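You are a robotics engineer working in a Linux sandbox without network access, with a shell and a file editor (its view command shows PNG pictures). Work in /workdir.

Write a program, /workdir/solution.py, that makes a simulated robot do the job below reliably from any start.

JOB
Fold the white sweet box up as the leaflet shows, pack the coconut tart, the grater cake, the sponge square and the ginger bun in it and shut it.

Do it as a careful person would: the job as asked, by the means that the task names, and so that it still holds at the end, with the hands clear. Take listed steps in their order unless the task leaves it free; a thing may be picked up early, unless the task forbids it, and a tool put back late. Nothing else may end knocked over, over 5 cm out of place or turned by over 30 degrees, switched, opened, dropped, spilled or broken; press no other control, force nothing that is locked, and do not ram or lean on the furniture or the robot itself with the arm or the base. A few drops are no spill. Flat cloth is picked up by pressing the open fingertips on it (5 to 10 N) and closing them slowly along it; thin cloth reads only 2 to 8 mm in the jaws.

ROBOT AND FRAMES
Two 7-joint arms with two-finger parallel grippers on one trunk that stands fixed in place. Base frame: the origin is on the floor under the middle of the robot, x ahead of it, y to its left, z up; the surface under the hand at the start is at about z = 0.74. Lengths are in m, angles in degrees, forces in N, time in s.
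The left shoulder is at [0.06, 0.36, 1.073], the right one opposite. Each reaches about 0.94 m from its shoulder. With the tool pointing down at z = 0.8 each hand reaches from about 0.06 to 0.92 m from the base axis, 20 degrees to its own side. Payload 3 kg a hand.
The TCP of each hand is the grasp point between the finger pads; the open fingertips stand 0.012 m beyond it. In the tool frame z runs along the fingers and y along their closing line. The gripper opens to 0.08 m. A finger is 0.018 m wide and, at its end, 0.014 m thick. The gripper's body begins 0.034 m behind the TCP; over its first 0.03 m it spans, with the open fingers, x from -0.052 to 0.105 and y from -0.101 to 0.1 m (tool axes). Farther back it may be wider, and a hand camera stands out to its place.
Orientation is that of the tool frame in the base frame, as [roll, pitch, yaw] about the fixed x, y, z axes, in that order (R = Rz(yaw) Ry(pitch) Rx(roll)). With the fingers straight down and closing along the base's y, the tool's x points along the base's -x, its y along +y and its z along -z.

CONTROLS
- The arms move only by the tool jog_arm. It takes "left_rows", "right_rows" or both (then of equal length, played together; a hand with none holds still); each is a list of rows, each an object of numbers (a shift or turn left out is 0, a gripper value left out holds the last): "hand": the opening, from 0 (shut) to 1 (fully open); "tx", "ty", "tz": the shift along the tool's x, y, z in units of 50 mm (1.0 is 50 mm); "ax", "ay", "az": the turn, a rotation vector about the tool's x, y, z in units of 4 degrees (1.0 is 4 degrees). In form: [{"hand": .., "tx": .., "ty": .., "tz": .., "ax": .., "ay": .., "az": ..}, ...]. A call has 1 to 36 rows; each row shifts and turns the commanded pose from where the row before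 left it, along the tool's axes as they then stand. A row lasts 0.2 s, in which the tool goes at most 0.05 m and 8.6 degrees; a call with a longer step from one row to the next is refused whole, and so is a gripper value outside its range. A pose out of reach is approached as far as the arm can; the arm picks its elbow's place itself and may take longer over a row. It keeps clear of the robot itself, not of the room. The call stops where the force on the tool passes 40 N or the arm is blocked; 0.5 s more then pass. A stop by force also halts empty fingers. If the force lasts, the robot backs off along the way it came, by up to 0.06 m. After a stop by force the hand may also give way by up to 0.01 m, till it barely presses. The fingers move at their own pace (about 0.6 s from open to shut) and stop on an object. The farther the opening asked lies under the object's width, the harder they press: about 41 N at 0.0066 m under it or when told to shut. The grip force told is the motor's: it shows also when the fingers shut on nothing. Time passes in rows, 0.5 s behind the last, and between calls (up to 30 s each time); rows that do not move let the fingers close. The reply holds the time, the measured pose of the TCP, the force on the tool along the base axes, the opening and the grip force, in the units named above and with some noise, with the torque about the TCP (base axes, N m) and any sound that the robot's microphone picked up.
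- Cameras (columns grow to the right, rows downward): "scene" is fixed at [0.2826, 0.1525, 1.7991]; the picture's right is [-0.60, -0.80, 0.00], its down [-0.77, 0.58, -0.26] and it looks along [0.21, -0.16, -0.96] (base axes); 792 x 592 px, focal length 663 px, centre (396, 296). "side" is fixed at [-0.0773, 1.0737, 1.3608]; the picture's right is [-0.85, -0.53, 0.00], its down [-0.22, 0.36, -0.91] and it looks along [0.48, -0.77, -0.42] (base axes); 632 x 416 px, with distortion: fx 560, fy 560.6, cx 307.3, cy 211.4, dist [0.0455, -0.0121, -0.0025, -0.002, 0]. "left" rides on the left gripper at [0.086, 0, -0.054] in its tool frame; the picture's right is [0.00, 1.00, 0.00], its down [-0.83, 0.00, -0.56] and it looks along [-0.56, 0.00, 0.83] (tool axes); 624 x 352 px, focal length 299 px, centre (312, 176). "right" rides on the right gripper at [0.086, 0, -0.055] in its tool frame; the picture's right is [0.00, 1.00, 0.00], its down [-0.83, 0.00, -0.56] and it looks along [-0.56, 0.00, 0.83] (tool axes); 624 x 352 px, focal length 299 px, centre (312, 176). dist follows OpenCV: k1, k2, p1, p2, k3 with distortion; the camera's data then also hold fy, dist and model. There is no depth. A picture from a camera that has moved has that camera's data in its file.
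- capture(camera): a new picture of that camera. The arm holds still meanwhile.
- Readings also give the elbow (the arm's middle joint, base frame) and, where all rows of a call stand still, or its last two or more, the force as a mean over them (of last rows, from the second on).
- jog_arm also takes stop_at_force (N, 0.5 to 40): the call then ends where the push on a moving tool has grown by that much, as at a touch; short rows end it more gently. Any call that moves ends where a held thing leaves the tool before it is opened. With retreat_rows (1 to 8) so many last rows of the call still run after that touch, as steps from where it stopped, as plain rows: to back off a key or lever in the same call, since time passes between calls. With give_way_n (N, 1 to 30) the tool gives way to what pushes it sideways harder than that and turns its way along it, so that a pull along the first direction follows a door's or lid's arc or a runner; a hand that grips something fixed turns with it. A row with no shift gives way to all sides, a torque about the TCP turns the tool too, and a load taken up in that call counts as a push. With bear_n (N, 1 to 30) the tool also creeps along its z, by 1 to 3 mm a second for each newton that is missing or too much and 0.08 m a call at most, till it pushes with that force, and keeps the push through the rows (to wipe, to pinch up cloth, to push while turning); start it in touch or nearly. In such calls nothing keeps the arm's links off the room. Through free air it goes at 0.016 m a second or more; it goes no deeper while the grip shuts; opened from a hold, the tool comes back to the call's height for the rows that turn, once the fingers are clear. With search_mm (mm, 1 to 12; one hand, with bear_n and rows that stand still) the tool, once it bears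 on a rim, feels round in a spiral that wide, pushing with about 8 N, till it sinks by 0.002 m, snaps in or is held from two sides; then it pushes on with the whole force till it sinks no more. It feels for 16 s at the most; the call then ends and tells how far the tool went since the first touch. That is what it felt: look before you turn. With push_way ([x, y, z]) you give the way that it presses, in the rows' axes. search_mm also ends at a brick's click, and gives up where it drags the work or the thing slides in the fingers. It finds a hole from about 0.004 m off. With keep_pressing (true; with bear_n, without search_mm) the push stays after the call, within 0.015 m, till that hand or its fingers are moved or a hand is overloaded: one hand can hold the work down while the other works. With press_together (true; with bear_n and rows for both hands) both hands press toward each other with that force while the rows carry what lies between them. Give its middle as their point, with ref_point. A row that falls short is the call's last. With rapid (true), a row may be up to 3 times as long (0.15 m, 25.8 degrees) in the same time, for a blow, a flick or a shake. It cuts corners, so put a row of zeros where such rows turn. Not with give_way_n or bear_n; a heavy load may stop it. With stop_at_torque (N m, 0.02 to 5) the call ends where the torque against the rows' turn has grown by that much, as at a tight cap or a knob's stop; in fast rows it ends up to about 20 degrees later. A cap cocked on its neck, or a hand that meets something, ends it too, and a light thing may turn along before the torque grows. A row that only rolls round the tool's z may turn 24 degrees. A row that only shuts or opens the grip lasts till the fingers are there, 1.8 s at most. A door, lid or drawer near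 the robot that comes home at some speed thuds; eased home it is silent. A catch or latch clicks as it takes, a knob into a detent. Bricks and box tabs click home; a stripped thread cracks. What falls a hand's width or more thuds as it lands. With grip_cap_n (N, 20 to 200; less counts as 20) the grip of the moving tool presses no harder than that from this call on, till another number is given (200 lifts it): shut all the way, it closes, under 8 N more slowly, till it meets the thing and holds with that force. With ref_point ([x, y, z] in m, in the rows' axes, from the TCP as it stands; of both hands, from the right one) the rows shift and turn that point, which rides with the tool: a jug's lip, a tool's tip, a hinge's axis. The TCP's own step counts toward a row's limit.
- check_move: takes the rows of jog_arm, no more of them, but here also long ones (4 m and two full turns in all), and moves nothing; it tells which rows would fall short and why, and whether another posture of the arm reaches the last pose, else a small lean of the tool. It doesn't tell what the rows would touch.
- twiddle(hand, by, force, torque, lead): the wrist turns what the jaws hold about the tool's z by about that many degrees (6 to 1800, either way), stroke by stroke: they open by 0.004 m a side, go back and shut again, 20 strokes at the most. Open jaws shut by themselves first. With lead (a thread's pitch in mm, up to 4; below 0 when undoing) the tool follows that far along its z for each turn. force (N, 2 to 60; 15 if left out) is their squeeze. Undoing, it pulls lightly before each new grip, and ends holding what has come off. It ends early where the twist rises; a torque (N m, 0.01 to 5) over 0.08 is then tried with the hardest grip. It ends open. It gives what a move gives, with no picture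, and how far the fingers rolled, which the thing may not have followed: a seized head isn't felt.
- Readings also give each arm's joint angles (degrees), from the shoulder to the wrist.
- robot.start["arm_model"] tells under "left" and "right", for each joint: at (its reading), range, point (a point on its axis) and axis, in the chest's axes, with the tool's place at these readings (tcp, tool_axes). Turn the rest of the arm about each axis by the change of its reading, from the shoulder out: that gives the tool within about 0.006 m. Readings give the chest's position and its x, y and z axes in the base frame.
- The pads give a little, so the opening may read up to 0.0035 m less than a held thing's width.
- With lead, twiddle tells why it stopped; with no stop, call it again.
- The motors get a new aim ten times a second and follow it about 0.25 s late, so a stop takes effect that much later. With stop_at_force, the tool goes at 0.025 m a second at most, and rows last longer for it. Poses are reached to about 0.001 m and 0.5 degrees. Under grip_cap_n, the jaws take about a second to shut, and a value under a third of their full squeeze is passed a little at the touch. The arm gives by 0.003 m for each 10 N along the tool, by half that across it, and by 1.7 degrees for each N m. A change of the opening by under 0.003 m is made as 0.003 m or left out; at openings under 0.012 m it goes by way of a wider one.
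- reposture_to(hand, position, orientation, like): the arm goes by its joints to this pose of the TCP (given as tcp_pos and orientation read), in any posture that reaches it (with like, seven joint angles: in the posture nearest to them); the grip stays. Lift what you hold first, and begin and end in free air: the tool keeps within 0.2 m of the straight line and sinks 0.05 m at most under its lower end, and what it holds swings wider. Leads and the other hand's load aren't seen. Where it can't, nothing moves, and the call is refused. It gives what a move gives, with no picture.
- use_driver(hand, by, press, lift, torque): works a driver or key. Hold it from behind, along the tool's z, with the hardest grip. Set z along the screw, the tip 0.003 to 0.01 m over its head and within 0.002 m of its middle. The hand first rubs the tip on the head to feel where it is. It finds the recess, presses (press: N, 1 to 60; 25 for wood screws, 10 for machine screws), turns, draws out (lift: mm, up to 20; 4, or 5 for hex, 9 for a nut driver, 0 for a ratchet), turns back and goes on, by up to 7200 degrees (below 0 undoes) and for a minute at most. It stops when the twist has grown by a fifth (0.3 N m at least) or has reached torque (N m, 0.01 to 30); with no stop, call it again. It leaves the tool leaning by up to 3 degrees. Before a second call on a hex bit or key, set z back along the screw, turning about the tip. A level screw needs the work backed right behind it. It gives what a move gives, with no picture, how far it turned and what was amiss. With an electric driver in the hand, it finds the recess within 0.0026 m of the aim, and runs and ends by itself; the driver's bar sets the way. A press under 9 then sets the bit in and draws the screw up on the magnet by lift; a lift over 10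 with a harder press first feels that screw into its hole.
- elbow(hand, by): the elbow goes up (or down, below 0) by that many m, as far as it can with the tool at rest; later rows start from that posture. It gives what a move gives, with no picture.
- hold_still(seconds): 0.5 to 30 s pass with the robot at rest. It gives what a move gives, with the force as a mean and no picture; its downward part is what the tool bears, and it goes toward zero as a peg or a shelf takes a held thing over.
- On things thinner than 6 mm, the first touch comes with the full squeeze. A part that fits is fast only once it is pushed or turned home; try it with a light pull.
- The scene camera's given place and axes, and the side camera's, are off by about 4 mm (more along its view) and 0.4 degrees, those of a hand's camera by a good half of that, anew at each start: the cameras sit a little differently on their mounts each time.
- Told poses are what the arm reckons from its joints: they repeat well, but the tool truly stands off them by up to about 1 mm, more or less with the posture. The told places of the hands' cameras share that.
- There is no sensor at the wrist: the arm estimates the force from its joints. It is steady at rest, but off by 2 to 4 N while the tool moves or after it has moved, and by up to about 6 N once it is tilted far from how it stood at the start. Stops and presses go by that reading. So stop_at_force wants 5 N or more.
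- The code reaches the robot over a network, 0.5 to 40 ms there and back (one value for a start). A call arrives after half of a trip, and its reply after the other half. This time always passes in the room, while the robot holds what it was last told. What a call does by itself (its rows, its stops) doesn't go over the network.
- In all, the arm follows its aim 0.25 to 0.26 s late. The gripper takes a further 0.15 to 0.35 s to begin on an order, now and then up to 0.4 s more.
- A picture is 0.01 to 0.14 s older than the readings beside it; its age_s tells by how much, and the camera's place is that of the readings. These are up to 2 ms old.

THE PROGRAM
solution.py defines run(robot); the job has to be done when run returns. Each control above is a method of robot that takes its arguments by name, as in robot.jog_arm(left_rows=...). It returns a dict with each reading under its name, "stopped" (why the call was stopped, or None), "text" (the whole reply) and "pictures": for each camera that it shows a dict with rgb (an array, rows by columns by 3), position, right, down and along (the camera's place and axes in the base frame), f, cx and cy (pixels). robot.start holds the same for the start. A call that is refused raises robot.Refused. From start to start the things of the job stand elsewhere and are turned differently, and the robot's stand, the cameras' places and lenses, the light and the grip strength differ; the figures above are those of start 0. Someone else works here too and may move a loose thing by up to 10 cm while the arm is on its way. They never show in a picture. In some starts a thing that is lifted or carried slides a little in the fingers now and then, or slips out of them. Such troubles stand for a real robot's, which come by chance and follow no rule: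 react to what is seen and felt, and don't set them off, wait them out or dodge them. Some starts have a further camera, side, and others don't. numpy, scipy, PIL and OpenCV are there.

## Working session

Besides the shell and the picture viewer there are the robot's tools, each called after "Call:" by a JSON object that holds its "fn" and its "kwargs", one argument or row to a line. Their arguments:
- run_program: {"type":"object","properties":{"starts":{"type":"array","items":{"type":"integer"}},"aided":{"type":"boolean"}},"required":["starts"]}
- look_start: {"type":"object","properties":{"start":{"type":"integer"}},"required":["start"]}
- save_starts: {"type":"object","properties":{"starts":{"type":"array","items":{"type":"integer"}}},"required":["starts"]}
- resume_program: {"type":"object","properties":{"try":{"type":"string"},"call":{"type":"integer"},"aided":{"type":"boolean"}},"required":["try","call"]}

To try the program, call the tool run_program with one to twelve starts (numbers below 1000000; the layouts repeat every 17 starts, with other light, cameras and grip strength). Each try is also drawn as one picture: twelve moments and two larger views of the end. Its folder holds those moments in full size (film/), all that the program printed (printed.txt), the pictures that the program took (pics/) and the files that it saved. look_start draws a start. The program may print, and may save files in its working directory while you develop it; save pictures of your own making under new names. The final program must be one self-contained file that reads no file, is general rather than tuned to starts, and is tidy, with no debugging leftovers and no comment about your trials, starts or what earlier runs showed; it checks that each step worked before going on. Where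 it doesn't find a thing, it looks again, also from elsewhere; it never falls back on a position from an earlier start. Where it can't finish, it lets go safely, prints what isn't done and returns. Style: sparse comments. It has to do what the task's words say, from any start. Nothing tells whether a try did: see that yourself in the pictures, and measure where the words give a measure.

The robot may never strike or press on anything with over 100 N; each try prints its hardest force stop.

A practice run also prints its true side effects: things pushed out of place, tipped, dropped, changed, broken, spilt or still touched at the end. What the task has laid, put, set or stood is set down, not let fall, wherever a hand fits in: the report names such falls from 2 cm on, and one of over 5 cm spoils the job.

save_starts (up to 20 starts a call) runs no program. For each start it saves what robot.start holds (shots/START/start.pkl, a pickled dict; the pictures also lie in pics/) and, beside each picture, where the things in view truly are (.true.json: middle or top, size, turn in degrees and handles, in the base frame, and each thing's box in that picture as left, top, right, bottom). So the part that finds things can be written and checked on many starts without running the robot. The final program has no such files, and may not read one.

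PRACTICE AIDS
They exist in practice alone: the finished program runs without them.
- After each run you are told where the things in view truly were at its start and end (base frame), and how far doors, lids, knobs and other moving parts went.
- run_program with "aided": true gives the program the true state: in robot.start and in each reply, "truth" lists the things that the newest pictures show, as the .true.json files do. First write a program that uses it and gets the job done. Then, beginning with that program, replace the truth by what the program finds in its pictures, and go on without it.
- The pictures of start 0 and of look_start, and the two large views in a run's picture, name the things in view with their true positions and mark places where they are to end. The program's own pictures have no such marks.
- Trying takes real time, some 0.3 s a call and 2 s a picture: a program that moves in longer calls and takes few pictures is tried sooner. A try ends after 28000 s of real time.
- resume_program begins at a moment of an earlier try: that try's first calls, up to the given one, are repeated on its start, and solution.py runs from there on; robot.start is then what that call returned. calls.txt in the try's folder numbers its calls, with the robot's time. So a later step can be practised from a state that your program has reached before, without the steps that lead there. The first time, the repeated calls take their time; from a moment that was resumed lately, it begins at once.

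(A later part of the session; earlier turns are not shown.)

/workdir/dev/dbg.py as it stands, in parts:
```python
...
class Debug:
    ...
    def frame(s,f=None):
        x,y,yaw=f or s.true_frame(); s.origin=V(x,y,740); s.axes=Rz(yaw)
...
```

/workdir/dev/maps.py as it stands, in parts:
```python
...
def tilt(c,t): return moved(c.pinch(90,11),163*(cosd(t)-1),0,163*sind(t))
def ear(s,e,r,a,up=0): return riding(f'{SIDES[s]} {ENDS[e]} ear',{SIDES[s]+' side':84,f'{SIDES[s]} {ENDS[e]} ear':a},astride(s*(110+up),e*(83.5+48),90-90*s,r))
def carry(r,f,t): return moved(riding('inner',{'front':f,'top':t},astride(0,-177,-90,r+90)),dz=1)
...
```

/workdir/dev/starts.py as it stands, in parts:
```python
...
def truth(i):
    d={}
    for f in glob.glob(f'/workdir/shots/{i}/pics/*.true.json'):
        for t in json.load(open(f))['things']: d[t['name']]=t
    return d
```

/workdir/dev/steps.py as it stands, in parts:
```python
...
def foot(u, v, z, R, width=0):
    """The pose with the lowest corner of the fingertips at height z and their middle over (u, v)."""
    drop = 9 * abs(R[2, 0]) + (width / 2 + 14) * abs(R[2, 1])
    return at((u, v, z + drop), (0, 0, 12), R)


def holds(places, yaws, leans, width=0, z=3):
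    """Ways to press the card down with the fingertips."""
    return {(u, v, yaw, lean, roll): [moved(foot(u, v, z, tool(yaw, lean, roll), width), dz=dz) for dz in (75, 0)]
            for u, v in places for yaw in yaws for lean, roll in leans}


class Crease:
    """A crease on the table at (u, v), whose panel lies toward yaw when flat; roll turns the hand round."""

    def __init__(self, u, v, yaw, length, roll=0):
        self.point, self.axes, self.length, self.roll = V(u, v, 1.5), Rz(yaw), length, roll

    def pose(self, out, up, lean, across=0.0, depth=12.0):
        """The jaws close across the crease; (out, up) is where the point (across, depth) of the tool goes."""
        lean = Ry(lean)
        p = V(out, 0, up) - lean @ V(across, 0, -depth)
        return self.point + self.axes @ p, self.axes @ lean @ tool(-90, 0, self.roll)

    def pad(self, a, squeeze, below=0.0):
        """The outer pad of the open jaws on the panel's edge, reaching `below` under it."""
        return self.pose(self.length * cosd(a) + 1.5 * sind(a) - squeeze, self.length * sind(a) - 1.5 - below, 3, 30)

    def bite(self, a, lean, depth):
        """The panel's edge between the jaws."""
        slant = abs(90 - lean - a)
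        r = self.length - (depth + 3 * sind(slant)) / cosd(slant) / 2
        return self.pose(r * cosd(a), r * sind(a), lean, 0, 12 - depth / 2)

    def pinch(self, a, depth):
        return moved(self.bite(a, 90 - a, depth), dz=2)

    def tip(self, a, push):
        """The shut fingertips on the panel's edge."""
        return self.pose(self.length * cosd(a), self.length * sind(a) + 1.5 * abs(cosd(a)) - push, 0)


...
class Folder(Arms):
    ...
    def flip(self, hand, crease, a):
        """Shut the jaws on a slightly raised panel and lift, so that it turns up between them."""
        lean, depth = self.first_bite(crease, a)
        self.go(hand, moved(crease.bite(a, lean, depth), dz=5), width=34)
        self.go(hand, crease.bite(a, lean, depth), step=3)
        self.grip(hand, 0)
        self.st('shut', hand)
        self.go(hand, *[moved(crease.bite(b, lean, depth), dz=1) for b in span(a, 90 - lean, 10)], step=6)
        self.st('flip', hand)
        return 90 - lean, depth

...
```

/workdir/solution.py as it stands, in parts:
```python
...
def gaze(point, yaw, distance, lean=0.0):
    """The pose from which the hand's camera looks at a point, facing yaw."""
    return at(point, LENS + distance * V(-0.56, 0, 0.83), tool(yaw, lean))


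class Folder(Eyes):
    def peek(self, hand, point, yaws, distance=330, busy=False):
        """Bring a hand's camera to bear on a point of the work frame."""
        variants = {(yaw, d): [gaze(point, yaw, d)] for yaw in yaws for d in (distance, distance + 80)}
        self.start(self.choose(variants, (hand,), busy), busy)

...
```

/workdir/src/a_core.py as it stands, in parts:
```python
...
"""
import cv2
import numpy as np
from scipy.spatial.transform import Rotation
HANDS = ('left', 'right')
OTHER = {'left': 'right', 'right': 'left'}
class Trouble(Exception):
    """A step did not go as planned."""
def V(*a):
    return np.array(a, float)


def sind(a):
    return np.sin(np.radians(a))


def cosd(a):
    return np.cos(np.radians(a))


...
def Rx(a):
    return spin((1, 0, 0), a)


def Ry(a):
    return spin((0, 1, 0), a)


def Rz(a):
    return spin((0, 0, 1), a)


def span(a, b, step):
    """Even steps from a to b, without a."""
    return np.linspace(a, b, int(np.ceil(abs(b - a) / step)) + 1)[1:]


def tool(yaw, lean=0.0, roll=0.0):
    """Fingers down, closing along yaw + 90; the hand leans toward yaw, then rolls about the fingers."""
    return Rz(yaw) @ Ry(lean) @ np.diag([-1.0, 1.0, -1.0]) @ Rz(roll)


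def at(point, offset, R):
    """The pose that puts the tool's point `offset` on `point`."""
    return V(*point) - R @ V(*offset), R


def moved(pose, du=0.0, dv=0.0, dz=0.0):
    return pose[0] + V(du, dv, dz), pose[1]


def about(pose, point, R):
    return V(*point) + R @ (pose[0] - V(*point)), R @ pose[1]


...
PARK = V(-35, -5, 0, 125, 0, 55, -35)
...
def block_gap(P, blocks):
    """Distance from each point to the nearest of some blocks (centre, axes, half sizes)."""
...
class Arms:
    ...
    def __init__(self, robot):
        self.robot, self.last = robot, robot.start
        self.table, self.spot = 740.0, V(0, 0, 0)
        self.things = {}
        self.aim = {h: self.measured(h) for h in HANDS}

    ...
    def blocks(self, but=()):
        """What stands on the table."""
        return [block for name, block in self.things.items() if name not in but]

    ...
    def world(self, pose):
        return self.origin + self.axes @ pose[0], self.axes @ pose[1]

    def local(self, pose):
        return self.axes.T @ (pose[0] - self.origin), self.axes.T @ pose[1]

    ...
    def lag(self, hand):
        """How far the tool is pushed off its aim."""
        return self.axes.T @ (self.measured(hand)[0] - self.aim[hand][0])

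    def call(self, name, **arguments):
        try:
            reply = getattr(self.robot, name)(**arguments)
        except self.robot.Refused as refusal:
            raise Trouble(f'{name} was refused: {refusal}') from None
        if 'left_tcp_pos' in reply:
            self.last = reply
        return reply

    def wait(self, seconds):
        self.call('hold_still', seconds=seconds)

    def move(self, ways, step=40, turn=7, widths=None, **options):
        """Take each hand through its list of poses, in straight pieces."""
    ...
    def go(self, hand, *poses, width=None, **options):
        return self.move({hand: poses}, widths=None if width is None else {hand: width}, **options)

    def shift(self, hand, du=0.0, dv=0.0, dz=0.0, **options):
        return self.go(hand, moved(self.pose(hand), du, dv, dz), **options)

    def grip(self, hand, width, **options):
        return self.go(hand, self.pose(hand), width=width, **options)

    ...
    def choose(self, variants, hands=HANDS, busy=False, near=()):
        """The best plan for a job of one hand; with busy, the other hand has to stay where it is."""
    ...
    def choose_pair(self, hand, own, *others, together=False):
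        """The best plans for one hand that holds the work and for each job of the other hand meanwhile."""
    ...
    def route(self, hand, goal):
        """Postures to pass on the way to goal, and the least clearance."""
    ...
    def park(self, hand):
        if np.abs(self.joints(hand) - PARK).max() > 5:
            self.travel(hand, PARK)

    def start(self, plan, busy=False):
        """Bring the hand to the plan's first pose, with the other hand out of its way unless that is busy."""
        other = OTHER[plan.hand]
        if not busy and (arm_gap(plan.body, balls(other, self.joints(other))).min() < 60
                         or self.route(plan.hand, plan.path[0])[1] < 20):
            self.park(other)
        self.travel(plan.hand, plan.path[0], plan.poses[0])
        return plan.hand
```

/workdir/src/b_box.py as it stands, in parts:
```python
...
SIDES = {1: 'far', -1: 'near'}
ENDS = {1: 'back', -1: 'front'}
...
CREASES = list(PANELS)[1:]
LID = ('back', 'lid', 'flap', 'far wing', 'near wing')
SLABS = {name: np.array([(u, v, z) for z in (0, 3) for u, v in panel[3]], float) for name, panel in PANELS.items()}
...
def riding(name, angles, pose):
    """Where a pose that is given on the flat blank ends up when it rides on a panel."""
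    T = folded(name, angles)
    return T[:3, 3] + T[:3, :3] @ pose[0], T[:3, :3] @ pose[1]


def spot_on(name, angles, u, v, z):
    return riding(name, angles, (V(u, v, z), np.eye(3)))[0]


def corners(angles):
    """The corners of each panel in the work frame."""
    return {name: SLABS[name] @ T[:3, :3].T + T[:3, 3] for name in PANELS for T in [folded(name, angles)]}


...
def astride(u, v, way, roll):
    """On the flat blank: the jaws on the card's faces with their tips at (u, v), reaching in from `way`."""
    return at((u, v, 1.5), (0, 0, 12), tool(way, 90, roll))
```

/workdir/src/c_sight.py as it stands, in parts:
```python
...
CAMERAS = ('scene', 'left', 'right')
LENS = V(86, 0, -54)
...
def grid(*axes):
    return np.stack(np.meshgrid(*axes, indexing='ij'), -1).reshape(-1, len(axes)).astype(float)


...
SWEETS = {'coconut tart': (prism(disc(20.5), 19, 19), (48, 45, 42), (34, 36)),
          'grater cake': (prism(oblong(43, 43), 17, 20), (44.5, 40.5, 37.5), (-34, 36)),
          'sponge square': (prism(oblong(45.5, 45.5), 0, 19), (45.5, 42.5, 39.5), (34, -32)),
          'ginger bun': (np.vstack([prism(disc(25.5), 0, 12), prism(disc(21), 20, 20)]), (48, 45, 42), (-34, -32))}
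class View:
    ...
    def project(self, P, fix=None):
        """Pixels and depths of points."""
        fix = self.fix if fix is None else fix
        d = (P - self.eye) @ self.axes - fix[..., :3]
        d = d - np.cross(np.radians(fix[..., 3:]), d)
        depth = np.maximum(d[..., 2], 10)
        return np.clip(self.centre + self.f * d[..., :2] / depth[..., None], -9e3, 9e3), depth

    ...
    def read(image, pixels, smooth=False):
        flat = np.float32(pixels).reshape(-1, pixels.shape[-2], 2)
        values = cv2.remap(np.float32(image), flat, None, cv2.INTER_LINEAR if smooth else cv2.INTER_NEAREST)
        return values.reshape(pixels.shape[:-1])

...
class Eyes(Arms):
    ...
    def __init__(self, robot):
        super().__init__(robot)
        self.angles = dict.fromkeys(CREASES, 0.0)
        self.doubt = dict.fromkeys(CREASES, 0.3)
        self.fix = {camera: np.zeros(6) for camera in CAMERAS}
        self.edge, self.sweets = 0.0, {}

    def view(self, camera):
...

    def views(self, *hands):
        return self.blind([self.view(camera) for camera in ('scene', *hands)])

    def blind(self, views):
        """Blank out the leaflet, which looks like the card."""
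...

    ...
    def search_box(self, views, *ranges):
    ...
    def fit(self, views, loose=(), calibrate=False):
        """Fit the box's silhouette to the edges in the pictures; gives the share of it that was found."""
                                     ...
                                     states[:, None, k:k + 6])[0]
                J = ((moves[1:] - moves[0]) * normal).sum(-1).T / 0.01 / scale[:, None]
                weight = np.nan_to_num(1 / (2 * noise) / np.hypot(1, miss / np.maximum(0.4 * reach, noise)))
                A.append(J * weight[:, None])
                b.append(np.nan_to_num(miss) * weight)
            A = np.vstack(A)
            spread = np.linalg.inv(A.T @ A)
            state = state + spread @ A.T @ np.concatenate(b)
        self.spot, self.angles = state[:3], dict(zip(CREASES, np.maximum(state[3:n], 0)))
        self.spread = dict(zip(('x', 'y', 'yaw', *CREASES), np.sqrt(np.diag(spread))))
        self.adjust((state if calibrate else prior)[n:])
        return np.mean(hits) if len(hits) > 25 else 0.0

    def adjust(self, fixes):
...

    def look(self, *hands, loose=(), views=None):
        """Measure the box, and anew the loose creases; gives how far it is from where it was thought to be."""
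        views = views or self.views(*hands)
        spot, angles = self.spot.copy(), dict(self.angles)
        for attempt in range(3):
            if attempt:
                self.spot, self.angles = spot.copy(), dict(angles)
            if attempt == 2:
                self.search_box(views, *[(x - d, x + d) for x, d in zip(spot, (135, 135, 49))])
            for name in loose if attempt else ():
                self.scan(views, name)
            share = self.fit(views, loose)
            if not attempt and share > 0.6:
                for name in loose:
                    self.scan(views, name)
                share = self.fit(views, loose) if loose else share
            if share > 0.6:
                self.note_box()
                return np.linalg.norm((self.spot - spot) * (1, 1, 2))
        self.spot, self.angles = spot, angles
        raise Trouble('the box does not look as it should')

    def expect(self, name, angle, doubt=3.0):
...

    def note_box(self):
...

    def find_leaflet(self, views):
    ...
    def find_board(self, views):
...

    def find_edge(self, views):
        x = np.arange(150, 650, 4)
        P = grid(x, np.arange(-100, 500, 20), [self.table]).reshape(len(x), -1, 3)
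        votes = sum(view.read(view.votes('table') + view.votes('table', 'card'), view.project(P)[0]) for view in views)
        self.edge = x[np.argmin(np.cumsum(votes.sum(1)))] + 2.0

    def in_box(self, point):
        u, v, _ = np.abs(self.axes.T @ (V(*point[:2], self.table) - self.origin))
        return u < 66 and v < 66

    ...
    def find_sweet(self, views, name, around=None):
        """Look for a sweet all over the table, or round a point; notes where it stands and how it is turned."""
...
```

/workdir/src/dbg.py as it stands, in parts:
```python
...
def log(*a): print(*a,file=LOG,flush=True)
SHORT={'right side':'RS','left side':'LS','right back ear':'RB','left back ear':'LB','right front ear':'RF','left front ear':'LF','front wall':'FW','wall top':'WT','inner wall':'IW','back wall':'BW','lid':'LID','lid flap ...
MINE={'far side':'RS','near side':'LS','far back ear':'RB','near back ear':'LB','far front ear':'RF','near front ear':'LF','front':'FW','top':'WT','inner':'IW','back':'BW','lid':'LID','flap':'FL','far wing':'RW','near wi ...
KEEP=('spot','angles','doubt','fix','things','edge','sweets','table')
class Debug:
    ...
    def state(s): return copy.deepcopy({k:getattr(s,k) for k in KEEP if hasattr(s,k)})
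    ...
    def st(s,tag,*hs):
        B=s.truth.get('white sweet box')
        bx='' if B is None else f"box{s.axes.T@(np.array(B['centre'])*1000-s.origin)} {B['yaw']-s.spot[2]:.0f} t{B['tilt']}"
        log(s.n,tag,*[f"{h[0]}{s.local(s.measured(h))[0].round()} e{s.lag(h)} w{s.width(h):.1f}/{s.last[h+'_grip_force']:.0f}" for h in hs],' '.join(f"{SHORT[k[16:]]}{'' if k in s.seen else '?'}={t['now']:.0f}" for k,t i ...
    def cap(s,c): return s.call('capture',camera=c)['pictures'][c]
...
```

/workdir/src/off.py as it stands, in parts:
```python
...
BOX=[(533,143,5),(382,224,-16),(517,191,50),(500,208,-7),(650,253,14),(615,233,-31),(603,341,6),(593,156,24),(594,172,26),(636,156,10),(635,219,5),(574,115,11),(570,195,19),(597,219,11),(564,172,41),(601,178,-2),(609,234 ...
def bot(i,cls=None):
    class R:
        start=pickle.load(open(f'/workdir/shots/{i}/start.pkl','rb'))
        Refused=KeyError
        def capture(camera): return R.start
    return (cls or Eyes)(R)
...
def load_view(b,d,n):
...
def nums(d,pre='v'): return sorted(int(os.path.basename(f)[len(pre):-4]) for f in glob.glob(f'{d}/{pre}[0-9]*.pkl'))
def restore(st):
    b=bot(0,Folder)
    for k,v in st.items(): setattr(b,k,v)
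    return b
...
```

```bash
cd /workdir; cat > src/d_steps.py <<'E'


# ---------------------------------------------------------------- poses on the box
# A "ways" function gives the variants of one hand's job: for each key, the poses that it has to pass.

def gaze(point, yaw, distance, lean=0.0):
    """The pose from which the hand's camera looks at a point, facing yaw."""
    return at(point, LENS + distance * V(-0.56, 0, 0.83), tool(yaw, lean))


def foot(u, v, z, R, width=0):
    """The pose with the lowest corner of the fingertips at height z and their middle over (u, v)."""
    drop = 9 * abs(R[2, 0]) + (width / 2 + 14) * abs(R[2, 1])
    return at((u, v, z + drop), (0, 0, 12), R)


def from_above(*poses, height=70):
    return [moved(poses[0], dz=height), *poses]


def hold_ways(places, yaws, leans, width=70, z=3):
    """Ways to press the card down with the fingertips."""
    return {(u, v, yaw, lean, roll): from_above(foot(u, v, z, tool(yaw, lean, roll), width))
            for u, v in places for yaw in yaws for lean, roll in leans}


class Crease:
    """A crease on the table at (u, v), whose panel lies toward yaw when flat; roll turns the hand round."""

    def __init__(self, u, v, yaw, length, roll=0):
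        self.point, self.axes, self.length, self.roll = V(u, v, 1.5), Rz(yaw), length, roll

    def pose(self, out, up, lean, across=0.0, depth=12.0):
        """The jaws close across the crease; (out, up) is where the point (across, depth) of the tool goes."""
        lean = Ry(lean)
        p = V(out, 0, up) - lean @ V(across, 0, -depth)
        return self.point + self.axes @ p, self.axes @ lean @ tool(-90, 0, self.roll)

    def pad(self, a, squeeze):
        """The outer pad of the open jaws pressing on the panel's edge."""
        return self.pose(self.length * cosd(a) + 1.5 * sind(a) - squeeze, self.length * sind(a) - 2.5, 3, 30)

    def bite(self, a, lean, depth):
        """The panel's edge between the jaws, which need not lie along it."""
        slant = abs(90 - lean - a)
        r = self.length - (depth + 3 * sind(slant)) / cosd(slant) / 2
        return self.pose(r * cosd(a), r * sind(a), lean, 0, 12 - depth / 2)

    def pinch(self, a, depth=11):
        return moved(self.bite(a, 90 - a, depth), dz=2)

    def lay(self, a, lean, push, width, r):
        """The outer fingertip on the back of a panel that is bent far over."""
        return self.pose(r * cosd(a) + 1.5 * sind(a), r * sind(a) - 1.5 * cosd(a) - push, lean, width / 2)


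ROLLS = (0, 180)


def side(s, roll, v=0):
    return Crease(81.5 * s, v, 90 - 90 * s, 48.5, roll)


def front_end(roll):
    return Crease(0, -135.5, -90, 52.5, roll)


def front_wall(roll, v, z, across=0.0):
    return Crease(0, 0, -90, 0, roll).pose(-v, z - 1.5, 0, across)


def flap(roll):
    return Crease(0, 298, 90, 40, roll)


def wing(s, roll):
    return Crease(77 * s, 235, 90 - 90 * s, 41, roll)


def stroke_ways():
    return {r: from_above(c.pad(0, -6), c.pad(0, 7), c.pad(50, 2)) for r in ROLLS for c in [side(1, r, 25)]}


def flip_ways(s):
    return {(r, top): from_above(c.bite(22, 22, 11), c.pinch(70), c.pinch(top))
            for top in (122, 110) for r in ROLLS for c in [side(s, r)]}


def tilted(crease, a):
    """The far side is held upright and lifted, so that the base turns up about the near side's crease."""
    return moved(crease.pinch(90), 163 * (cosd(a) - 1), 0, 163 * sind(a))


def tilt_ways(a=70):
    return {r: from_above(c.pinch(a), c.pinch(90), tilted(c, 46)) for r in ROLLS for c in [side(1, r, 22)]}


def overfold_path(s, yaw, start):
    """The shut fingers push a side far over."""
    way = [(V(s * (95.5 + 39 * cosd(a) + 1.5 * sind(a)), 10, 13.5 + 39 * sind(a) - 1.5 * cosd(a)), tool(yaw))
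           for a in span(start, 157, 10)]
    return from_above(moved(way[0], 32 * s, 0, -6), *way)


def overfold_ways(s, start=65):
    return {yaw: overfold_path(s, yaw, start) for yaw in (90, -90)}


EAR_TOP = {1: 158, -1: 108}


def ear_pose(s, e, roll, a, upright=84, lift=0):
    """The jaws, from above, on the ear at side s and end e."""
    name = f'{SIDES[s]} {ENDS[e]} ear'
    grasp = astride(s * (109 + e + lift), e * (129.5 + 4 * e), 90 - 90 * s, roll)
    return riding(name, {SIDES[s] + ' side': upright, name: a}, grasp)


def ear_ways(s, e, a=-5, upright=84):
    return {r: [ear_pose(s, e, r, a, upright, 60)] + [ear_pose(s, e, r, b, upright) for b in (a, 75, EAR_TOP[e])]
            for r in (90, -90)}


def end_pose(roll, front, top):
    """The jaws on the end of the front wall's strip."""
    return moved(riding('inner', {'front': front, 'top': top}, astride(0, -177, -90, roll + 90)), dz=1)


def front_ways():
    return {r: from_above(c.pad(0, -5), c.pad(0, 7), c.bite(25, 22, 11), end_pose(r, 0, 68), end_pose(r, 78, 32))
            for r in ROLLS for c in [front_end(r)]}


# front wall's angle, bend of the strip beyond it, and how far along that strip the finger is
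ROLL_OVER = [(38, 32, 45), (50, 60, 45), (62, 80, 45), (74, 95, 44), (82, 108, 30), (86, 130, 30), (88, 155, 29)]


def roll_pose(roll, front, bend, along):
    """The inner finger pushes the strip over the top, then hooks it down."""
    top = min(bend - 14, 90)
    _, v, z = spot_on('inner', {'front': front, 'top': top, 'inner': bend - top}, 0, -135.5 - along, 0)
    return front_wall(roll, v - 14 * (front + bend < 180), z, -26)


def roll_ways(front=38, bend=32):
    return {r: from_above(moved(roll_pose(r, front, bend, 45), dv=-16), roll_pose(r, *ROLL_OVER[3]),
                          front_wall(r, -83.5, 14), height=45) for r in ROLLS}


def click_ways():
    return {r: from_above(front_wall(r, -83.5, 47)) for r in ROLLS}


def tipped(pose, a, lift=0.0):
    """The pose when the tray is tipped about its front edge."""
    return moved(about(pose, (0, -88, 0), Rx(a)), dz=lift)


def tray_ways(tip=30):
    """Ways to hold the tray by its front wall."""
    return {(r, lean): from_above(g, tipped(g, tip, tip)) for lean in (0, 20) for r in ROLLS
            for g in [about(front_wall(r, -83.5, 27.5), (0, -83.5, 40), Ry(-lean))]}


def flap_pose(roll, back, lid, bend, tip=0, out=0):
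    """The jaws on the flap."""
    return tipped(riding('flap', {'back': back, 'lid': lid, 'flap': bend}, astride(0, 323 + out, 90, roll + 90)), tip, tip)


def flap_ways(back=0, lid=0, bend=0):
    tip = max(0, 30 - back - lid)
    return {r: [flap_pose(r, back, lid, bend, tip, 50), flap_pose(r, back, lid, bend, tip), flap_pose(r, 90, 5, 5),
                c.pinch(70, 15), c.pinch(122, 15), c.pose(-30, 5, 0)] for r in ROLLS for c in [flap(r)]}


def wing_ways(s):
    return {r: [c.pose(35, 130, 0), c.pinch(70, 15), c.pinch(122, 15)] for r in ROLLS for c in [wing(s, r)]}


def behind(total, tip=0):
    """The shut fingers on the outside of the lid, which stands at the angle `total` to the base."""
    R = tool(90, np.interp(total + tip, (35, 55, 90, 130, 180), (55, 45, 30, 22, 8)))
    lid = np.interp(total, (0, 40, 90, 140, 180), (0, 8, 20, 50, 90))
    r = np.interp(total, (0, 90, 140, 180), (130, 148, 140, 135))
    p, P = tipped(riding('lid', {'back': total - lid, 'lid': lid}, (V(0, 135.5 + r, 0), np.eye(3))), tip, tip)
    return at(p - 9 * abs(P[:, 2] @ R[:, 0]) * P[:, 2], (0, 0, 12), R)


def raise_ways(start, tip, top):
    return {0: [moved(behind(start, tip), dv=75, dz=30), behind(start, tip), behind(start + 25, tip), behind(70), behind(top)]}


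def rim_ways():
    return {0: from_above(at((0, -88, 51), (0, 0, 12), tool(-90, 35, 180)))}


def cheek(s, back, lid, u, lean):
    """A corner of the shut fingertips on a wing, at the distance u from the middle."""
    R = tool(90 - 102 * s, lean, 180)
    corner = np.sign(R.T @ V(-s, -0.01, 0)) * V(9, 14, 0) + V(0, 0, 12)
    return at(spot_on('lid', {'back': back, 'lid': lid}, s * u, 263.5, 23.5), corner, R)


LID_PATH = [(62, 28), (75, 36), (82, 46), (86, 58), (88, 72)]


def cheek_ways(s, back=43, lid=17):
    return {lean: from_above(cheek(s, back, lid, 115, lean), cheek(s, back, lid, 77, lean), cheek(s, 80, 40, 77, lean),
                             cheek(s, 88, 72, 77, lean), height=40) for lean in (22, 15)}


def lid_press(lid, yaw):
    return at(spot_on('lid', {'back': 90, 'lid': lid}, 0, 270.5, 0), (0, 0, 12), tool(yaw))


def press_ways(lid=67):
    return {yaw: from_above(lid_press(lid, yaw), lid_press(90, yaw), height=55) for yaw in (0, 180, 90, -90)}


# stage: (the hand that holds, its ways, the ways of each job of the other hand)
PAIRS = {'stroke': ('right', hold_ways([(-45, -45)], (225, 250, 200), [(25, 180), (35, 180)]), stroke_ways()),
         'tilt': ('right', hold_ways([(-104, -45)], (225, 200), [(25, 180)], 0), tilt_ways()),
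         'back': ('right', hold_ways([(0, -174)], [-90], [(10, 0), (5, 180)]),
                  *[ways for s in SIDES for ways in (overfold_ways(s), ear_ways(s, 1))]),
         'front': ('left', hold_ways([(0, 126)], [90], [(18, 180), (25, 0)]),
                   ear_ways(1, -1), ear_ways(-1, -1), front_ways(), roll_ways()),
         'lid': ('right', tray_ways(), flap_ways(), wing_ways(1), wing_ways(-1), raise_ways(-22, 30, 100)),
         'bend': ('right', rim_ways(), raise_ways(20, 0, 135)),
         'shut': ('right', cheek_ways(-1), cheek_ways(1))}
SINGLES = {'far flip': flip_ways(1), 'near flip': flip_ways(-1)}


# ---------------------------------------------------------------- handling the card

class Hands(Eyes):
    """Moves that several steps share."""

    holder = None

    def peek(self, hands, point, yaws, distance=330):
        """Bring a hand's camera to bear on a point of the work frame."""
        ways = {(yaw, lean): [gaze(point, yaw, distance, lean)] for yaw in yaws for lean in (0, 20, -12)}
        return self.start(self.choose(ways, hands))

    def arrive(self, plan, loose=()):
        """Go to the plan's first pose and look again from there."""
        hand = self.start(plan, busy=self.holder is not None)
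        if self.look(hand, self.holder or 'scene', loose=loose) > 20:
            raise Trouble('the box has been moved')
        return hand

    def begin(self, ways, loose=()):
        """Choose a way for a job of the free hand, or of either, and go there; gives the hand and the way's key."""
        plan = self.choose(ways, [OTHER[self.holder]], True) if self.holder else self.choose(ways)
        return self.arrive(plan, loose), plan.key

    def pair(self, stage):
        return self.choose_pair(*PAIRS[stage], together=stage == 'shut')

    def hold_down(self, stage, width=70, depth=8):
        plan = self.pair(stage)[0]
        hand = self.arrive(plan)
        self.grip(hand, width)
        self.go(hand, moved(plan.poses[-1], dz=6))
        self.holder = hand
        self.go(hand, moved(plan.poses[-1], dz=-depth), step=3)
        self.st('hold', hand)  #D
        if self.lag(hand)[2] < depth / 3:
            raise Trouble('the fingers do not bear on the card')

    def seize(self, hand, pose, thickness=2, opening=32, back=35):
        """Come in along the fingers and shut them on the card."""
        self.go(hand, (pose[0] - back * pose[1][:, 2], pose[1]), width=opening)
        self.wait(0.5)
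        self.go(hand, pose, step=15)
        self.grip(hand, 0)
        self.st('seize', hand)  #D
        self.feel(hand, thickness)

    def feel(self, hand, thickness=2):
        if not thickness - 1.2 < self.width(hand) < thickness + 2.5:
            raise Trouble('the card is not in the jaws')

    def let_go(self, hand, height=70):
        """Free the hand from the card and lift it."""
        if 1 < self.width(hand) < 20:
            self.grip(hand, self.width(hand) + 20)
        p, R = self.pose(hand)
        p = p - 22 * R[:, 2]
        self.go(hand, (p, R), step=6)
        self.go(hand, (p + V(0, 0, height - 20), R))
        self.holder = None if hand == self.holder else self.holder

    def withdraw(self):
        """Let go of everything and put both arms aside."""
        hands = sorted(HANDS, key=lambda hand: hand == self.holder)
        for hand in hands:
            if self.pose(hand)[0][2] < 230:
                self.let_go(hand)
        self.holder = None
        self.park_both()

    def check(self, name, low, high, *cameras, loose=()):
        """Look at a crease that has been worked; it has to rest between two angles."""
        self.look(*cameras, loose=(name, *loose))
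        if not low < self.angles[name] < high:
            raise Trouble(f'the {name} rests at {self.angles[name]:.0f} degrees')

    def stroke(self, hand, crease, top):
        """Press a pad against a flat panel's edge and take it up; True if the edge stayed on the pad."""
        self.grip(hand, 60)
        self.go(hand, moved(crease.pad(0, -5), dz=5))
        self.go(hand, crease.pad(0, -5), crease.pad(0, 7), step=3)
        self.st('squeeze', hand)  #D
        self.go(hand, *[crease.pad(a, np.interp(a, (25, 45), (7, 5))) for a in span(0, top, 4)], step=5)
        self.wait(1.5)
        self.st('stroke', hand)  #D
        held = self.last[hand + '_grip_force'] > 1.5
        self.go(hand, crease.pad(top, 1), crease.pad(top * 0.7, -1), crease.pad(top * 0.4, -7), step=6)
        self.shift(hand, dz=50)
        return held

    def flip(self, hand, crease, a):
        """Shut the jaws on a slightly raised panel and lift, so that it turns up between them."""
        lean = min(22, a) if a < 45 else max(90 - a, -20)
        depth = min(11, (crease.length * sind(a) - 1.5 - 14 * sind(lean)) / cosd(lean))
        self.grip(hand, 34)
        self.go(hand, moved(crease.bite(a, lean, depth), dz=8))
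        self.go(hand, crease.bite(a, lean, depth), step=3)
        self.grip(hand, 0)
        self.st('shut', hand)  #D
        self.go(hand, *[moved(crease.bite(b, lean, depth), dz=1) for b in span(a - 1, 90 - lean, 10)], step=6)
        self.wait(0.5)
        self.st('flip', hand)  #D
        self.feel(hand)
        return 90 - lean, depth

    def swing(self, hand, crease, a, b, depth=11):
        self.go(hand, *[crease.pinch(c, depth) for c in span(a - 0.1, b, 5)], step=8, turn=5)

    def bend(self, hand, crease, a, top, depth=11):
        """Bend a held panel over, let the crease take a set and ease the panel back; gives its likely angle."""
        self.swing(hand, crease, a, top, depth)
        self.wait(4)
        self.st('bent', hand)  #D
        self.feel(hand)
        self.swing(hand, crease, top, 0.6 * top, depth)
        self.let_go(hand)
        return 0.59 * top - 3

    # ------------------------------------------------------------ finding room on the table

    def clearance(self, spot):
        """How far the box would be from other things there; below 0 also where it would hang over the table."""
        P = np.vstack([(C + np.roll(C, 1, 0) * t) / (1 + t) for C in corners(self.angles).values() for t in (0, 0.5, 2)])
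        P = V(*spot[:2], self.table) + P @ Rz(spot[2]).T
        others = self.blocks(but=('tray', 'lid', *self.packed))
        x, low, high = self.top
        return min(block_gap(P, others).min(), P[:, 0].min() - x + 15, P[:, 1].min() - low + 15, high + 15 - P[:, 1].max())

    def room(self, spot, stages):
        """The least room that the arms would have for some stages with the box there; failing ones go to the front."""
        here, self.spot = self.spot, V(*spot)
        try:
            least = np.inf
            for stage in list(stages):
                least = min(least, (self.pair(stage)[0] if stage in PAIRS else self.choose(SINGLES[stage])).room)
            return least
        except Trouble:
            stages.insert(0, stages.pop(stages.index(stage)))
            return 0
        finally:
            self.spot = here

    def slide_path(self, spot):
        """Spots on a way to another that keeps off other things, or None."""
        least = min(self.clearance(self.spot), 12) - 3
        for via in ((self.spot + spot) / 2, V(*spot[:2], self.spot[2]), V(*self.spot[:2], spot[2]),
                    V(self.spot[0], spot[1], self.spot[2]), V(spot[0], *self.spot[1:])):
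            way = [a + (b - a) * t for a, b in ((self.spot, via), (via, spot)) for t in (0.25, 0.5, 0.75, 1)]
            if min(map(self.clearance, way)) > least:
                return way
        return None

    def along(self, pose, spot):
        """Where a pose ends up when it goes with the box to another spot."""
        return self.local((V(*spot[:2], self.table) + Rz(spot[2]) @ pose[0], Rz(spot[2]) @ pose[1]))

    def make_room(self, best, *stages):
        """Move the box, if need be, to where the arms can do the first of the stages, and if possible all."""
        def fine(spot, stages, margin):
            return self.clearance(spot) > margin - 8 and self.room(spot, stages) > margin

        if fine(self.spot, [stages[0]], 10):
            return
        spots = V(*best) + grid(np.arange(-160, 101, 32), np.arange(-105, 211, 35), np.arange(-36, 37, 12))
        spots = spots[np.argsort([np.linalg.norm((s - best) * (1, 1, 3)) + 0.2 * np.linalg.norm((s - self.spot) * (1, 1, 3))
                                  for s in spots])]
        spots = [spot for spot in spots if self.clearance(spot) > 12][:90]
        for wanted, margin, count in ((list(stages), 15, 20), ([stages[0]], 15, 45), ([stages[0]], 3, 90)):
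            for spot in spots[:count]:
                if fine(spot, wanted, margin) and self.carry(spot):
                    return
        if self.room(self.spot, [stages[0]]) <= 0:
            raise Trouble('there is no room to go on')

    def carry(self, spot):
        """Slide the box to a spot by its far side, or by its front wall once that is made; False if there is no way."""
        way = self.slide_path(spot)
        walled, a = self.angles['front'] > 80, self.angles['far side']
        if walled:
            handles = {key: (poses[1], tipped(poses[1], 3, 3)) for key, poses in tray_ways().items()}
        else:
            handles = {r: (side(1, r, 40).pinch(a, 14), moved(side(1, r, 40).pinch(a, 14), dz=1.5)) for r in ROLLS}
        try:
            plan = way and self.choose({key: from_above(g) + [self.along(up, s) for s in way[1::2]]
                                        for key, (g, up) in handles.items()})
        except Trouble:
            return False
        if not plan:
            return False
        log(self.n, 'carry', self.spot, spot)  #D
        hand, (g, up) = self.arrive(plan), handles[plan.key]
        self.seize(hand, g, 9 if walled else 2)
        self.go(hand, up, *[self.along(up, s) for s in way], self.along(g, spot), step=14, turn=3)
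        self.spot = V(*spot)
        self.note_box()
        self.let_go(hand)
        self.look(hand, 'scene')
        return True

    def nudge(self):
        """Push the flat blank by an edge to where its far side can be lifted."""
        for reach in (35, 70, 105, 150):
            for yaw, edge in ((0, 130), (-90, 188), (180, 130), (90, 338)):
                d = Rz(yaw)[:, 0]
                spot = self.spot - reach * self.axes @ d
                if self.clearance(spot) < min(self.clearance(self.spot), 0) - 40 or self.room(spot, ['stroke']) < 10:
                    continue
                push = {lean + r: [foot(*(d[:2] * (edge + 9 + k)), z, tool(yaw, lean, r), 76)
                                   for k, z in ((10, 70), (10, 5), (10, 0), (-reach, 0))]
                        for lean in (0, -12) for r in ROLLS}
                try:
                    plan = self.choose(push)
                except Trouble:
                    continue
                log(self.n, 'nudge', yaw, reach)  #D
                hand = self.arrive(plan)
                self.grip(hand, 76)
                self.go(hand, plan.poses[1])
                self.go(hand, *plan.poses[2:], step=5)
                self.spot = self.spot - reach * self.axes @ d
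                self.go(hand, moved(self.pose(hand), *(5 * d[:2]), 5), moved(self.pose(hand), dz=70))
                return self.look(hand, 'scene')
        raise Trouble('there is no room to lift the side')


# ---------------------------------------------------------------- the job

# where both arms reach best: for the tray's walls, for the lid, and for shutting
TRAY_SPOT, LID_SPOT, SHUT_SPOT = (560, 200, 4), (575, 195, 2), (560, 120, 20)


class Job(Hands):
    def __init__(self, robot):
        super().__init__(robot)
        self.done, self.packed = set(), set()

    def once(self, step, *args):
        if (step.__name__, *args) not in self.done:
            log(self.n, '==', step.__name__, *args, 't=%.0f' % self.last['t'])  #D
            step(*args)
            self.done.add((step.__name__, *args))

    def survey(self):
        self.park_both()
        views = [self.view('scene')]
        for hand, y in zip(HANDS, (250, -150)):
            self.start(self.choose({0: [self.local(gaze((560, y, self.table), 0, 500, 18))]}, [hand]))
        views += [self.view(hand) for hand in HANDS]
        self.find_top(views)
        self.find_leaflet(views)
        self.find_board(views)
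        self.search_box(self.blind(views), (self.top[0] - 20, 800), (-100, 500), (-75, 75))
        self.note_box()
        close = views[:1]
        for hand, v in zip(HANDS, (60, -40)):
            for yaws in ((-80, -55, -30), (0, 25), (80, 55, 110)):
                with suppress(Trouble):
                    close.append(self.view(self.peek([hand], (0, v, 0), yaws)))
        if self.fit(self.blind(close), calibrate=True) < 0.6:
            self.adjust(np.zeros(18))
            raise Trouble('the blank was not found')
        self.doubt = dict.fromkeys(CREASES, 0.7)
        self.note_box()
        for name in SWEETS:
            self.find_sweet(views, name)

    def lift_far_side(self):
        if self.room(self.spot, ['stroke']) < 3:
            self.nudge()
        self.hold_down('stroke', depth=9)
        hand, roll = self.begin(stroke_ways())
        for _ in range(4):
            held = self.stroke(hand, side(1, roll, 25), 48)
            self.expect('far side', 22 if held else 4)
            self.look(hand, self.holder, loose=['far side'])
            if self.angles['far side'] > 14:
                return self.let_go(self.holder)
        raise Trouble('the far side slips off the pad')

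    def fold_side(self, s):
        name = SIDES[s] + ' side'
        if self.angles[name] < 12:
            self.lift_far_side() if s > 0 else self.lift_near_side()
        hand, (roll, top) = self.begin(flip_ways(s))
        a, depth = self.flip(hand, side(s, roll), self.angles[name])
        self.expect(name, self.bend(hand, side(s, roll), a, top, depth))
        self.check(name, 52, 90, hand, 'scene')

    def lift_near_side(self):
        self.make_room(TRAY_SPOT, 'tilt', 'near flip', 'back', 'front', 'lid')
        self.hold_down('tilt', 0)
        a = self.angles['far side']
        hand, roll = self.begin(tilt_ways(a))
        crease = side(1, roll, 22)
        self.seize(hand, crease.pinch(a))
        self.swing(hand, crease, a, 90)
        self.go(hand, *[tilted(crease, t) for t in span(0, 48, 8)], step=10)
        self.wait(3)
        self.st('tilt', *HANDS)  #D
        self.go(hand, *[tilted(crease, t) for t in span(48, 24, 8)], step=15)
        holder = self.holder
        self.shift(holder, dz=30, step=6)
        self.shift(holder, -30, -60, 50)
        self.holder = None
        self.go(hand, tilted(crease, 12), tilted(crease, 2), step=15)
        self.go(hand, tilted(crease, 0), step=3)
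        self.swing(hand, crease, 90, a + 3)
        self.let_go(hand)
        self.expect('near side', 20)
        self.check('near side', 12, 45, *CAMERAS)
        self.make_room(TRAY_SPOT, 'near flip', 'back', 'front', 'lid')

    def fold_back_corners(self):
        self.make_room(TRAY_SPOT, 'back', 'front', 'lid')
        self.hold_down('back', depth=7)
        for s in SIDES:
            self.once(self.overfold_side, s)
        for s in SIDES:
            self.once(self.fold_ear, s, 1)
        self.let_go(self.holder)

    def overfold_side(self, s):
        name = SIDES[s] + ' side'
        ways = overfold_ways(s, min(self.angles[name] + 8, 80))
        hand, yaw = self.begin(ways)
        way = ways[yaw]
        self.grip(hand, 0)
        self.go(hand, way[1], step=25)
        self.go(hand, *way[2:], step=10)
        self.wait(4)
        self.st('over', hand)  #D
        back = overfold_path(s, yaw, 78)[-2:1:-1]
        self.go(hand, *back, moved(back[-1], 8 * s), step=15)
        self.shift(hand, dz=60)
        self.expect(name, 84)
        ears = [f'{SIDES[s]} {end} ear' for end in ENDS.values()]
        for ear in ears:
            self.expect(ear, -8, 5)
        self.check(name, 76, 100, hand, self.holder)

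    def fold_ear(self, s, e):
        name, top = f'{SIDES[s]} {ENDS[e]} ear', EAR_TOP[e]
        a, upright = self.angles[name], self.angles[SIDES[s] + ' side']
        hand, roll = self.begin(ear_ways(s, e, a, upright))

        def turn(a, b):
            self.go(hand, *[ear_pose(s, e, roll, c, upright) for c in span(a, b, 8)], turn=8.3)

        self.seize(hand, ear_pose(s, e, roll, a, upright), opening=36)
        turn(a - 5, top)
        self.wait(3)
        self.st('ear', hand)  #D
        self.feel(hand)
        turn(top, 0.59 * top)
        self.let_go(hand, 60)
        self.expect(name, 0.59 * top - 3)
        self.check(name, 0.59 * top - 18, 0.59 * top + 15, hand, self.holder)

    def fold_front(self):
        self.make_room(TRAY_SPOT, 'front', 'lid')
        self.hold_down('front', depth=7)
        for s in SIDES:
            self.once(self.fold_ear, s, -1)
        self.once(self.raise_front)
        self.roll_front()

    def raise_front(self):
        hand, roll = self.begin(front_ways())
        crease = front_end(roll)
        for _ in range(4):
            if self.angles['top'] + self.angles['inner'] > 16:
                break
            held = self.stroke(hand, crease, 60)
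            self.expect('top', 21 if held else 4)
            self.expect('inner', 3 if held else 0, 1)
            self.look(hand, self.holder, loose=['top'])
        else:
            raise Trouble('the front strip slips off the pad')
        self.flip(hand, crease, self.angles['top'] + self.angles['inner'])
        self.go(hand, *[end_pose(roll, 78 * t, 68 - 36 * t) for t in span(0, 1, 0.085)], step=8, turn=5)
        self.wait(3)
        self.st('front up', hand)  #D
        self.feel(hand)
        self.go(hand, *[end_pose(roll, front, 32) for front in span(78, 46, 8)], step=10)
        self.let_go(hand, 50)
        for name, a in (('front', 38), ('top', 26), ('inner', 6)):
            self.expect(name, a)
        self.check('front', 25, 70, hand, self.holder, loose=['top'])

    def roll_front(self):
        front, bend = self.angles['front'], self.angles['top'] + self.angles['inner']
        ways = roll_ways(front, bend)
        hand, roll = self.begin(ways)
        self.grip(hand, 52)
        self.go(hand, ways[roll][1], step=20)
        self.go(hand, *[roll_pose(roll, *stage) for stage in ROLL_OVER if sum(stage[:2]) > front + bend], step=6)
        self.st('rolled', hand)  #D
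        for v, width in ((-87, 40), (-82, 30), (-80, 22)):
            self.go(hand, front_wall(roll, v, 31), width=width, step=6)
            self.st('hooked', hand)  #D
        self.let_go(self.holder)
        self.go(hand, front_wall(roll, -81, 14), step=4)
        self.go(hand, front_wall(roll, -83.5, 14), width=0)
        self.wait(2)
        self.st('pinched', hand)  #D
        self.feel(hand, 9)
        self.let_go(hand, 90)
        for name, a in (('front', 90), ('top', 80), ('inner', 100), ('far side', 89), ('near side', 89),
                        ('far front ear', 90), ('near front ear', 90)):
            self.expect(name, a, 1)
        self.look(hand, 'scene')

    def click_tabs(self):
        hand, roll = self.begin(click_ways())
        self.grip(hand, 0)
        for u, z in ((0, 47), (40, 46), (-40, 46), (0, 45)):
            self.go(hand, moved(front_wall(roll, -83.5, 60), u))
            self.go(hand, moved(front_wall(roll, -83.5, z), u), step=2)
            self.wait(1)
            self.st('top', hand)  #D
            self.shift(hand, dz=14, step=6)
            if self.clicks >= 2:
                return self.shift(hand, dz=55)
        raise Trouble('the tabs do not click')

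    def fold_lid_parts(self):
        self.make_room(LID_SPOT, 'lid', 'bend')
        plan = self.pair('lid')[0]
        hand, self.grasp = self.arrive(plan), plan.poses[1]
        self.seize(hand, self.grasp, 9, 34)
        self.holder = hand
        self.once(self.fold_flap)
        for s in SIDES:
            self.once(self.fold_wing, s)
        self.raise_lid(100)
        self.let_go(hand)

    def tip(self, a, b):
        self.go(self.holder, *[tipped(self.grasp, t, t if max(a, b) > 15 else 1) for t in span(a - 0.1, b, 5)], turn=4)

    def fold_flap(self):
        """Stand the back wall up by the flap; lay it down again to bend the flap over."""
        back, lid, bend = (self.angles[name] for name in ('back', 'lid', 'flap'))
        tip = max(0, 30 - back - lid)
        hand, roll = self.begin(flap_ways(back, lid, bend))
        crease = flap(roll)
        self.tip(0, tip)
        back -= tip / 10
        self.seize(hand, flap_pose(roll, back, lid, bend, tip), opening=76, back=50)
        steps = span(0, 1, 0.06)
        self.move({self.holder: [tipped(self.grasp, tip * (1 - t), tip * (1 - t)) for t in steps],
                   hand: [flap_pose(roll, back + (70 - back) * t, lid + (8 - lid) * t, bend + (8 - bend) * t, tip * (1 - t))
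                          for t in steps]}, step=20)
        self.go(hand, *[flap_pose(roll, a, 8, 8) for a in span(70, 90, 5)], step=20)
        self.wait(1)
        self.st('back up', *HANDS)  #D
        self.go(hand, *[flap_pose(roll, 90 * (1 - t), 8 * (1 - t), 8 + 62 * t) for t in steps[:-1]], step=20)
        self.go(hand, crease.pinch(70, 15), step=6)
        self.swing(hand, crease, 70, 122, 15)
        self.st('122', *HANDS)  #D
        self.feel(hand)
        self.shift(hand, dz=-4, step=3)
        self.go(hand, crease.lay(124, -32, 3, 8, 25), width=8, step=3)
        self.go(hand, crease.lay(132, -31, 4, 8, 28), crease.lay(142, -26, 5, 8, 29), step=3)
        self.go(hand, crease.lay(150, -12, 5, 16, 29), *[crease.lay(a, 0, 4, 16, 29) for a in span(150, 170, 6)],
                width=16, step=4)
        self.wait(4)
        self.st('flat', hand)  #D
        self.go(hand, *[crease.lay(a, 0, 0, 16, 29) for a in span(170, 135, 12)], step=6)
        self.shift(hand, dz=100, step=15)
        for name, a in (('flap', 100), ('back', 4), ('lid', 0)):
            self.expect(name, a, 4)
        self.check('flap', 88, 125, hand, 'scene')

    def fold_wing(self, s):
        """With the tray tipped the wing is off the table; the jaws close on it as the tray comes down."""
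        name = SIDES[s] + ' wing'
        hand, roll = self.begin(wing_ways(s))
        crease = wing(s, roll)
        pinch = crease.pinch(70, 15)
        self.grip(hand, 50)
        self.tip(0, 12)
        self.go(hand, moved(pinch, 16 * s, 0, 70), moved(pinch, 16 * s), step=15)
        self.go(hand, moved(pinch, 8 * s), step=4)
        self.go(hand, moved(pinch, 4 * s), width=28, step=3)
        self.st('half', hand)  #D
        self.move({self.holder: [self.grasp], hand: [pinch]}, step=6, turn=4, widths={hand: 0})
        self.wait(0.5)
        self.st('down', *HANDS)  #D
        self.feel(hand)
        self.expect(name, self.bend(hand, crease, 70, 122, 15))
        self.check(name, 58, 100, hand, 'scene')

    def raise_lid(self, top):
        """Push the lid up from behind, let its creases take a set and ease it back."""
        total = self.angles['back'] + self.angles['lid']
        tip = 30 if total < 22 else 0
        start = total - 22 if tip else total - 12
        ways = raise_ways(start, tip, top)
        hand, _ = self.begin(ways)
        self.grip(hand, 0)
        if tip:
            self.tip(0, tip)
        self.go(hand, behind(start, tip), step=20)
        self.go(hand, *[behind(a, tip) for a in span(start, total + 8, 5)], step=15)
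        if tip:
            self.move({self.holder: [tipped(self.grasp, t, t) for t in span(tip, 0, 4)],
                       hand: [behind(total + 45 - t * 37 / tip, t) for t in span(tip, 0, 4)]}, step=15)
        self.go(hand, *[behind(a) for a in span(total + 8 + 37 * bool(tip), top, 6)], step=15)
        self.wait(4)
        self.st('raised', *HANDS)  #D
        rest = 0.75 * top - 38
        self.go(hand, *[behind(a) for a in span(top, rest - 10, 6)], step=15)
        self.shift(hand, dv=75, dz=30)
        self.expect('back', 0.75 * rest, 6)
        self.expect('lid', 0.25 * rest, 6)
        self.check('back', 15, 90, 'scene', hand, self.holder, loose=['lid'])

    def bend_lid(self):
        self.make_room(SHUT_SPOT, 'bend', 'shut')
        plan = self.pair('bend')[0]
        hand = self.arrive(plan)
        self.grip(hand, 40)
        self.go(hand, moved(plan.poses[1], dz=6))
        self.holder = hand
        self.go(hand, moved(plan.poses[1], dz=-4), step=3)
        self.st('rim', hand)  #D
        self.raise_lid(135)
        self.let_go(hand)
        self.make_room(SHUT_SPOT, 'shut')

    def pack_ways(self, name):
        """Ways to take a sweet from where it stands to its place in the box."""
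        point, turn = self.sweets[name]
        point, (u, v) = self.local((point, np.eye(3)))[0], SWEETS[name][2]
        ways = {}
        for grasp in turn - self.spot[2] + np.arange(0, 360, 90):
            for place in (45, 225) if u * v > 0 else (135, -45):
                if v < 0 or sind(place) > 0:
                    g, d = (point + V(0, 0, 20), tool(grasp)), (V(u, v, 23), tool(place))
                    ways[round(grasp), place] = [(V(*g[0][:2], 110), g[1]), g, (V(*g[0][:2], 90), g[1]), moved(d, dz=67), d]
        return ways

    def locate(self, name):
        """Find a sweet, from ever more places."""
        self.things.pop(name, None)
        views = self.views('scene', *HANDS)
        if self.find_sweet(views, name):
            return
        self.park_both()
        views = self.views('scene')
        for hand, y in (('right', -200), ('left', 200)):
            if self.find_sweet(views, name):
                return
            self.start(self.choose({0: [self.local(gaze((600, y, self.table), 0, 450, 18))]}, [hand]))
            views = self.views(hand)
        if not self.find_sweet(views, name):
            raise Trouble(f'the {name} was not found')

    def pack(self, name):
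        if name not in self.sweets:
            self.locate(name)
        near = ('board', *SWEETS)
        for _ in range(4):
            plan, was = self.choose(self.pack_ways(name), near=near), self.sweets.pop(name)
            hand = self.start(plan)
            self.grip(hand, 68)
            if not self.find_sweet(self.views(hand), name, was[0]):
                self.locate(name)
            log(self.n, 'sweet', self.sweet_error(name))  #D
            if self.in_box(self.sweets[name][0]):
                return self.packed.add(name)
            if np.linalg.norm(self.sweets[name][0] - was[0]) < 12:
                break
        else:
            raise Trouble(f'the {name} does not stay put')
        ways = self.pack_ways(name)
        above, grasp, lifted, over, place = min(ways.values(), key=lambda way: sum(
            np.abs(way[k][1] - plan.poses[k][1]).sum() for k in (1, 4)))
        self.go(hand, above, grasp, step=18)
        point = self.sweets.pop(name)[0]
        self.take(hand, name)
        self.go(hand, lifted, step=15)
        self.go(hand, over, step=30)
        self.st('over', hand)  #D
        if self.last[hand + '_grip_force'] < 0.5:
            raise Trouble(f'the {name} slipped out')
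        self.look(hand, 'scene')
        self.go(hand, over, moved(place, dz=8), step=18)
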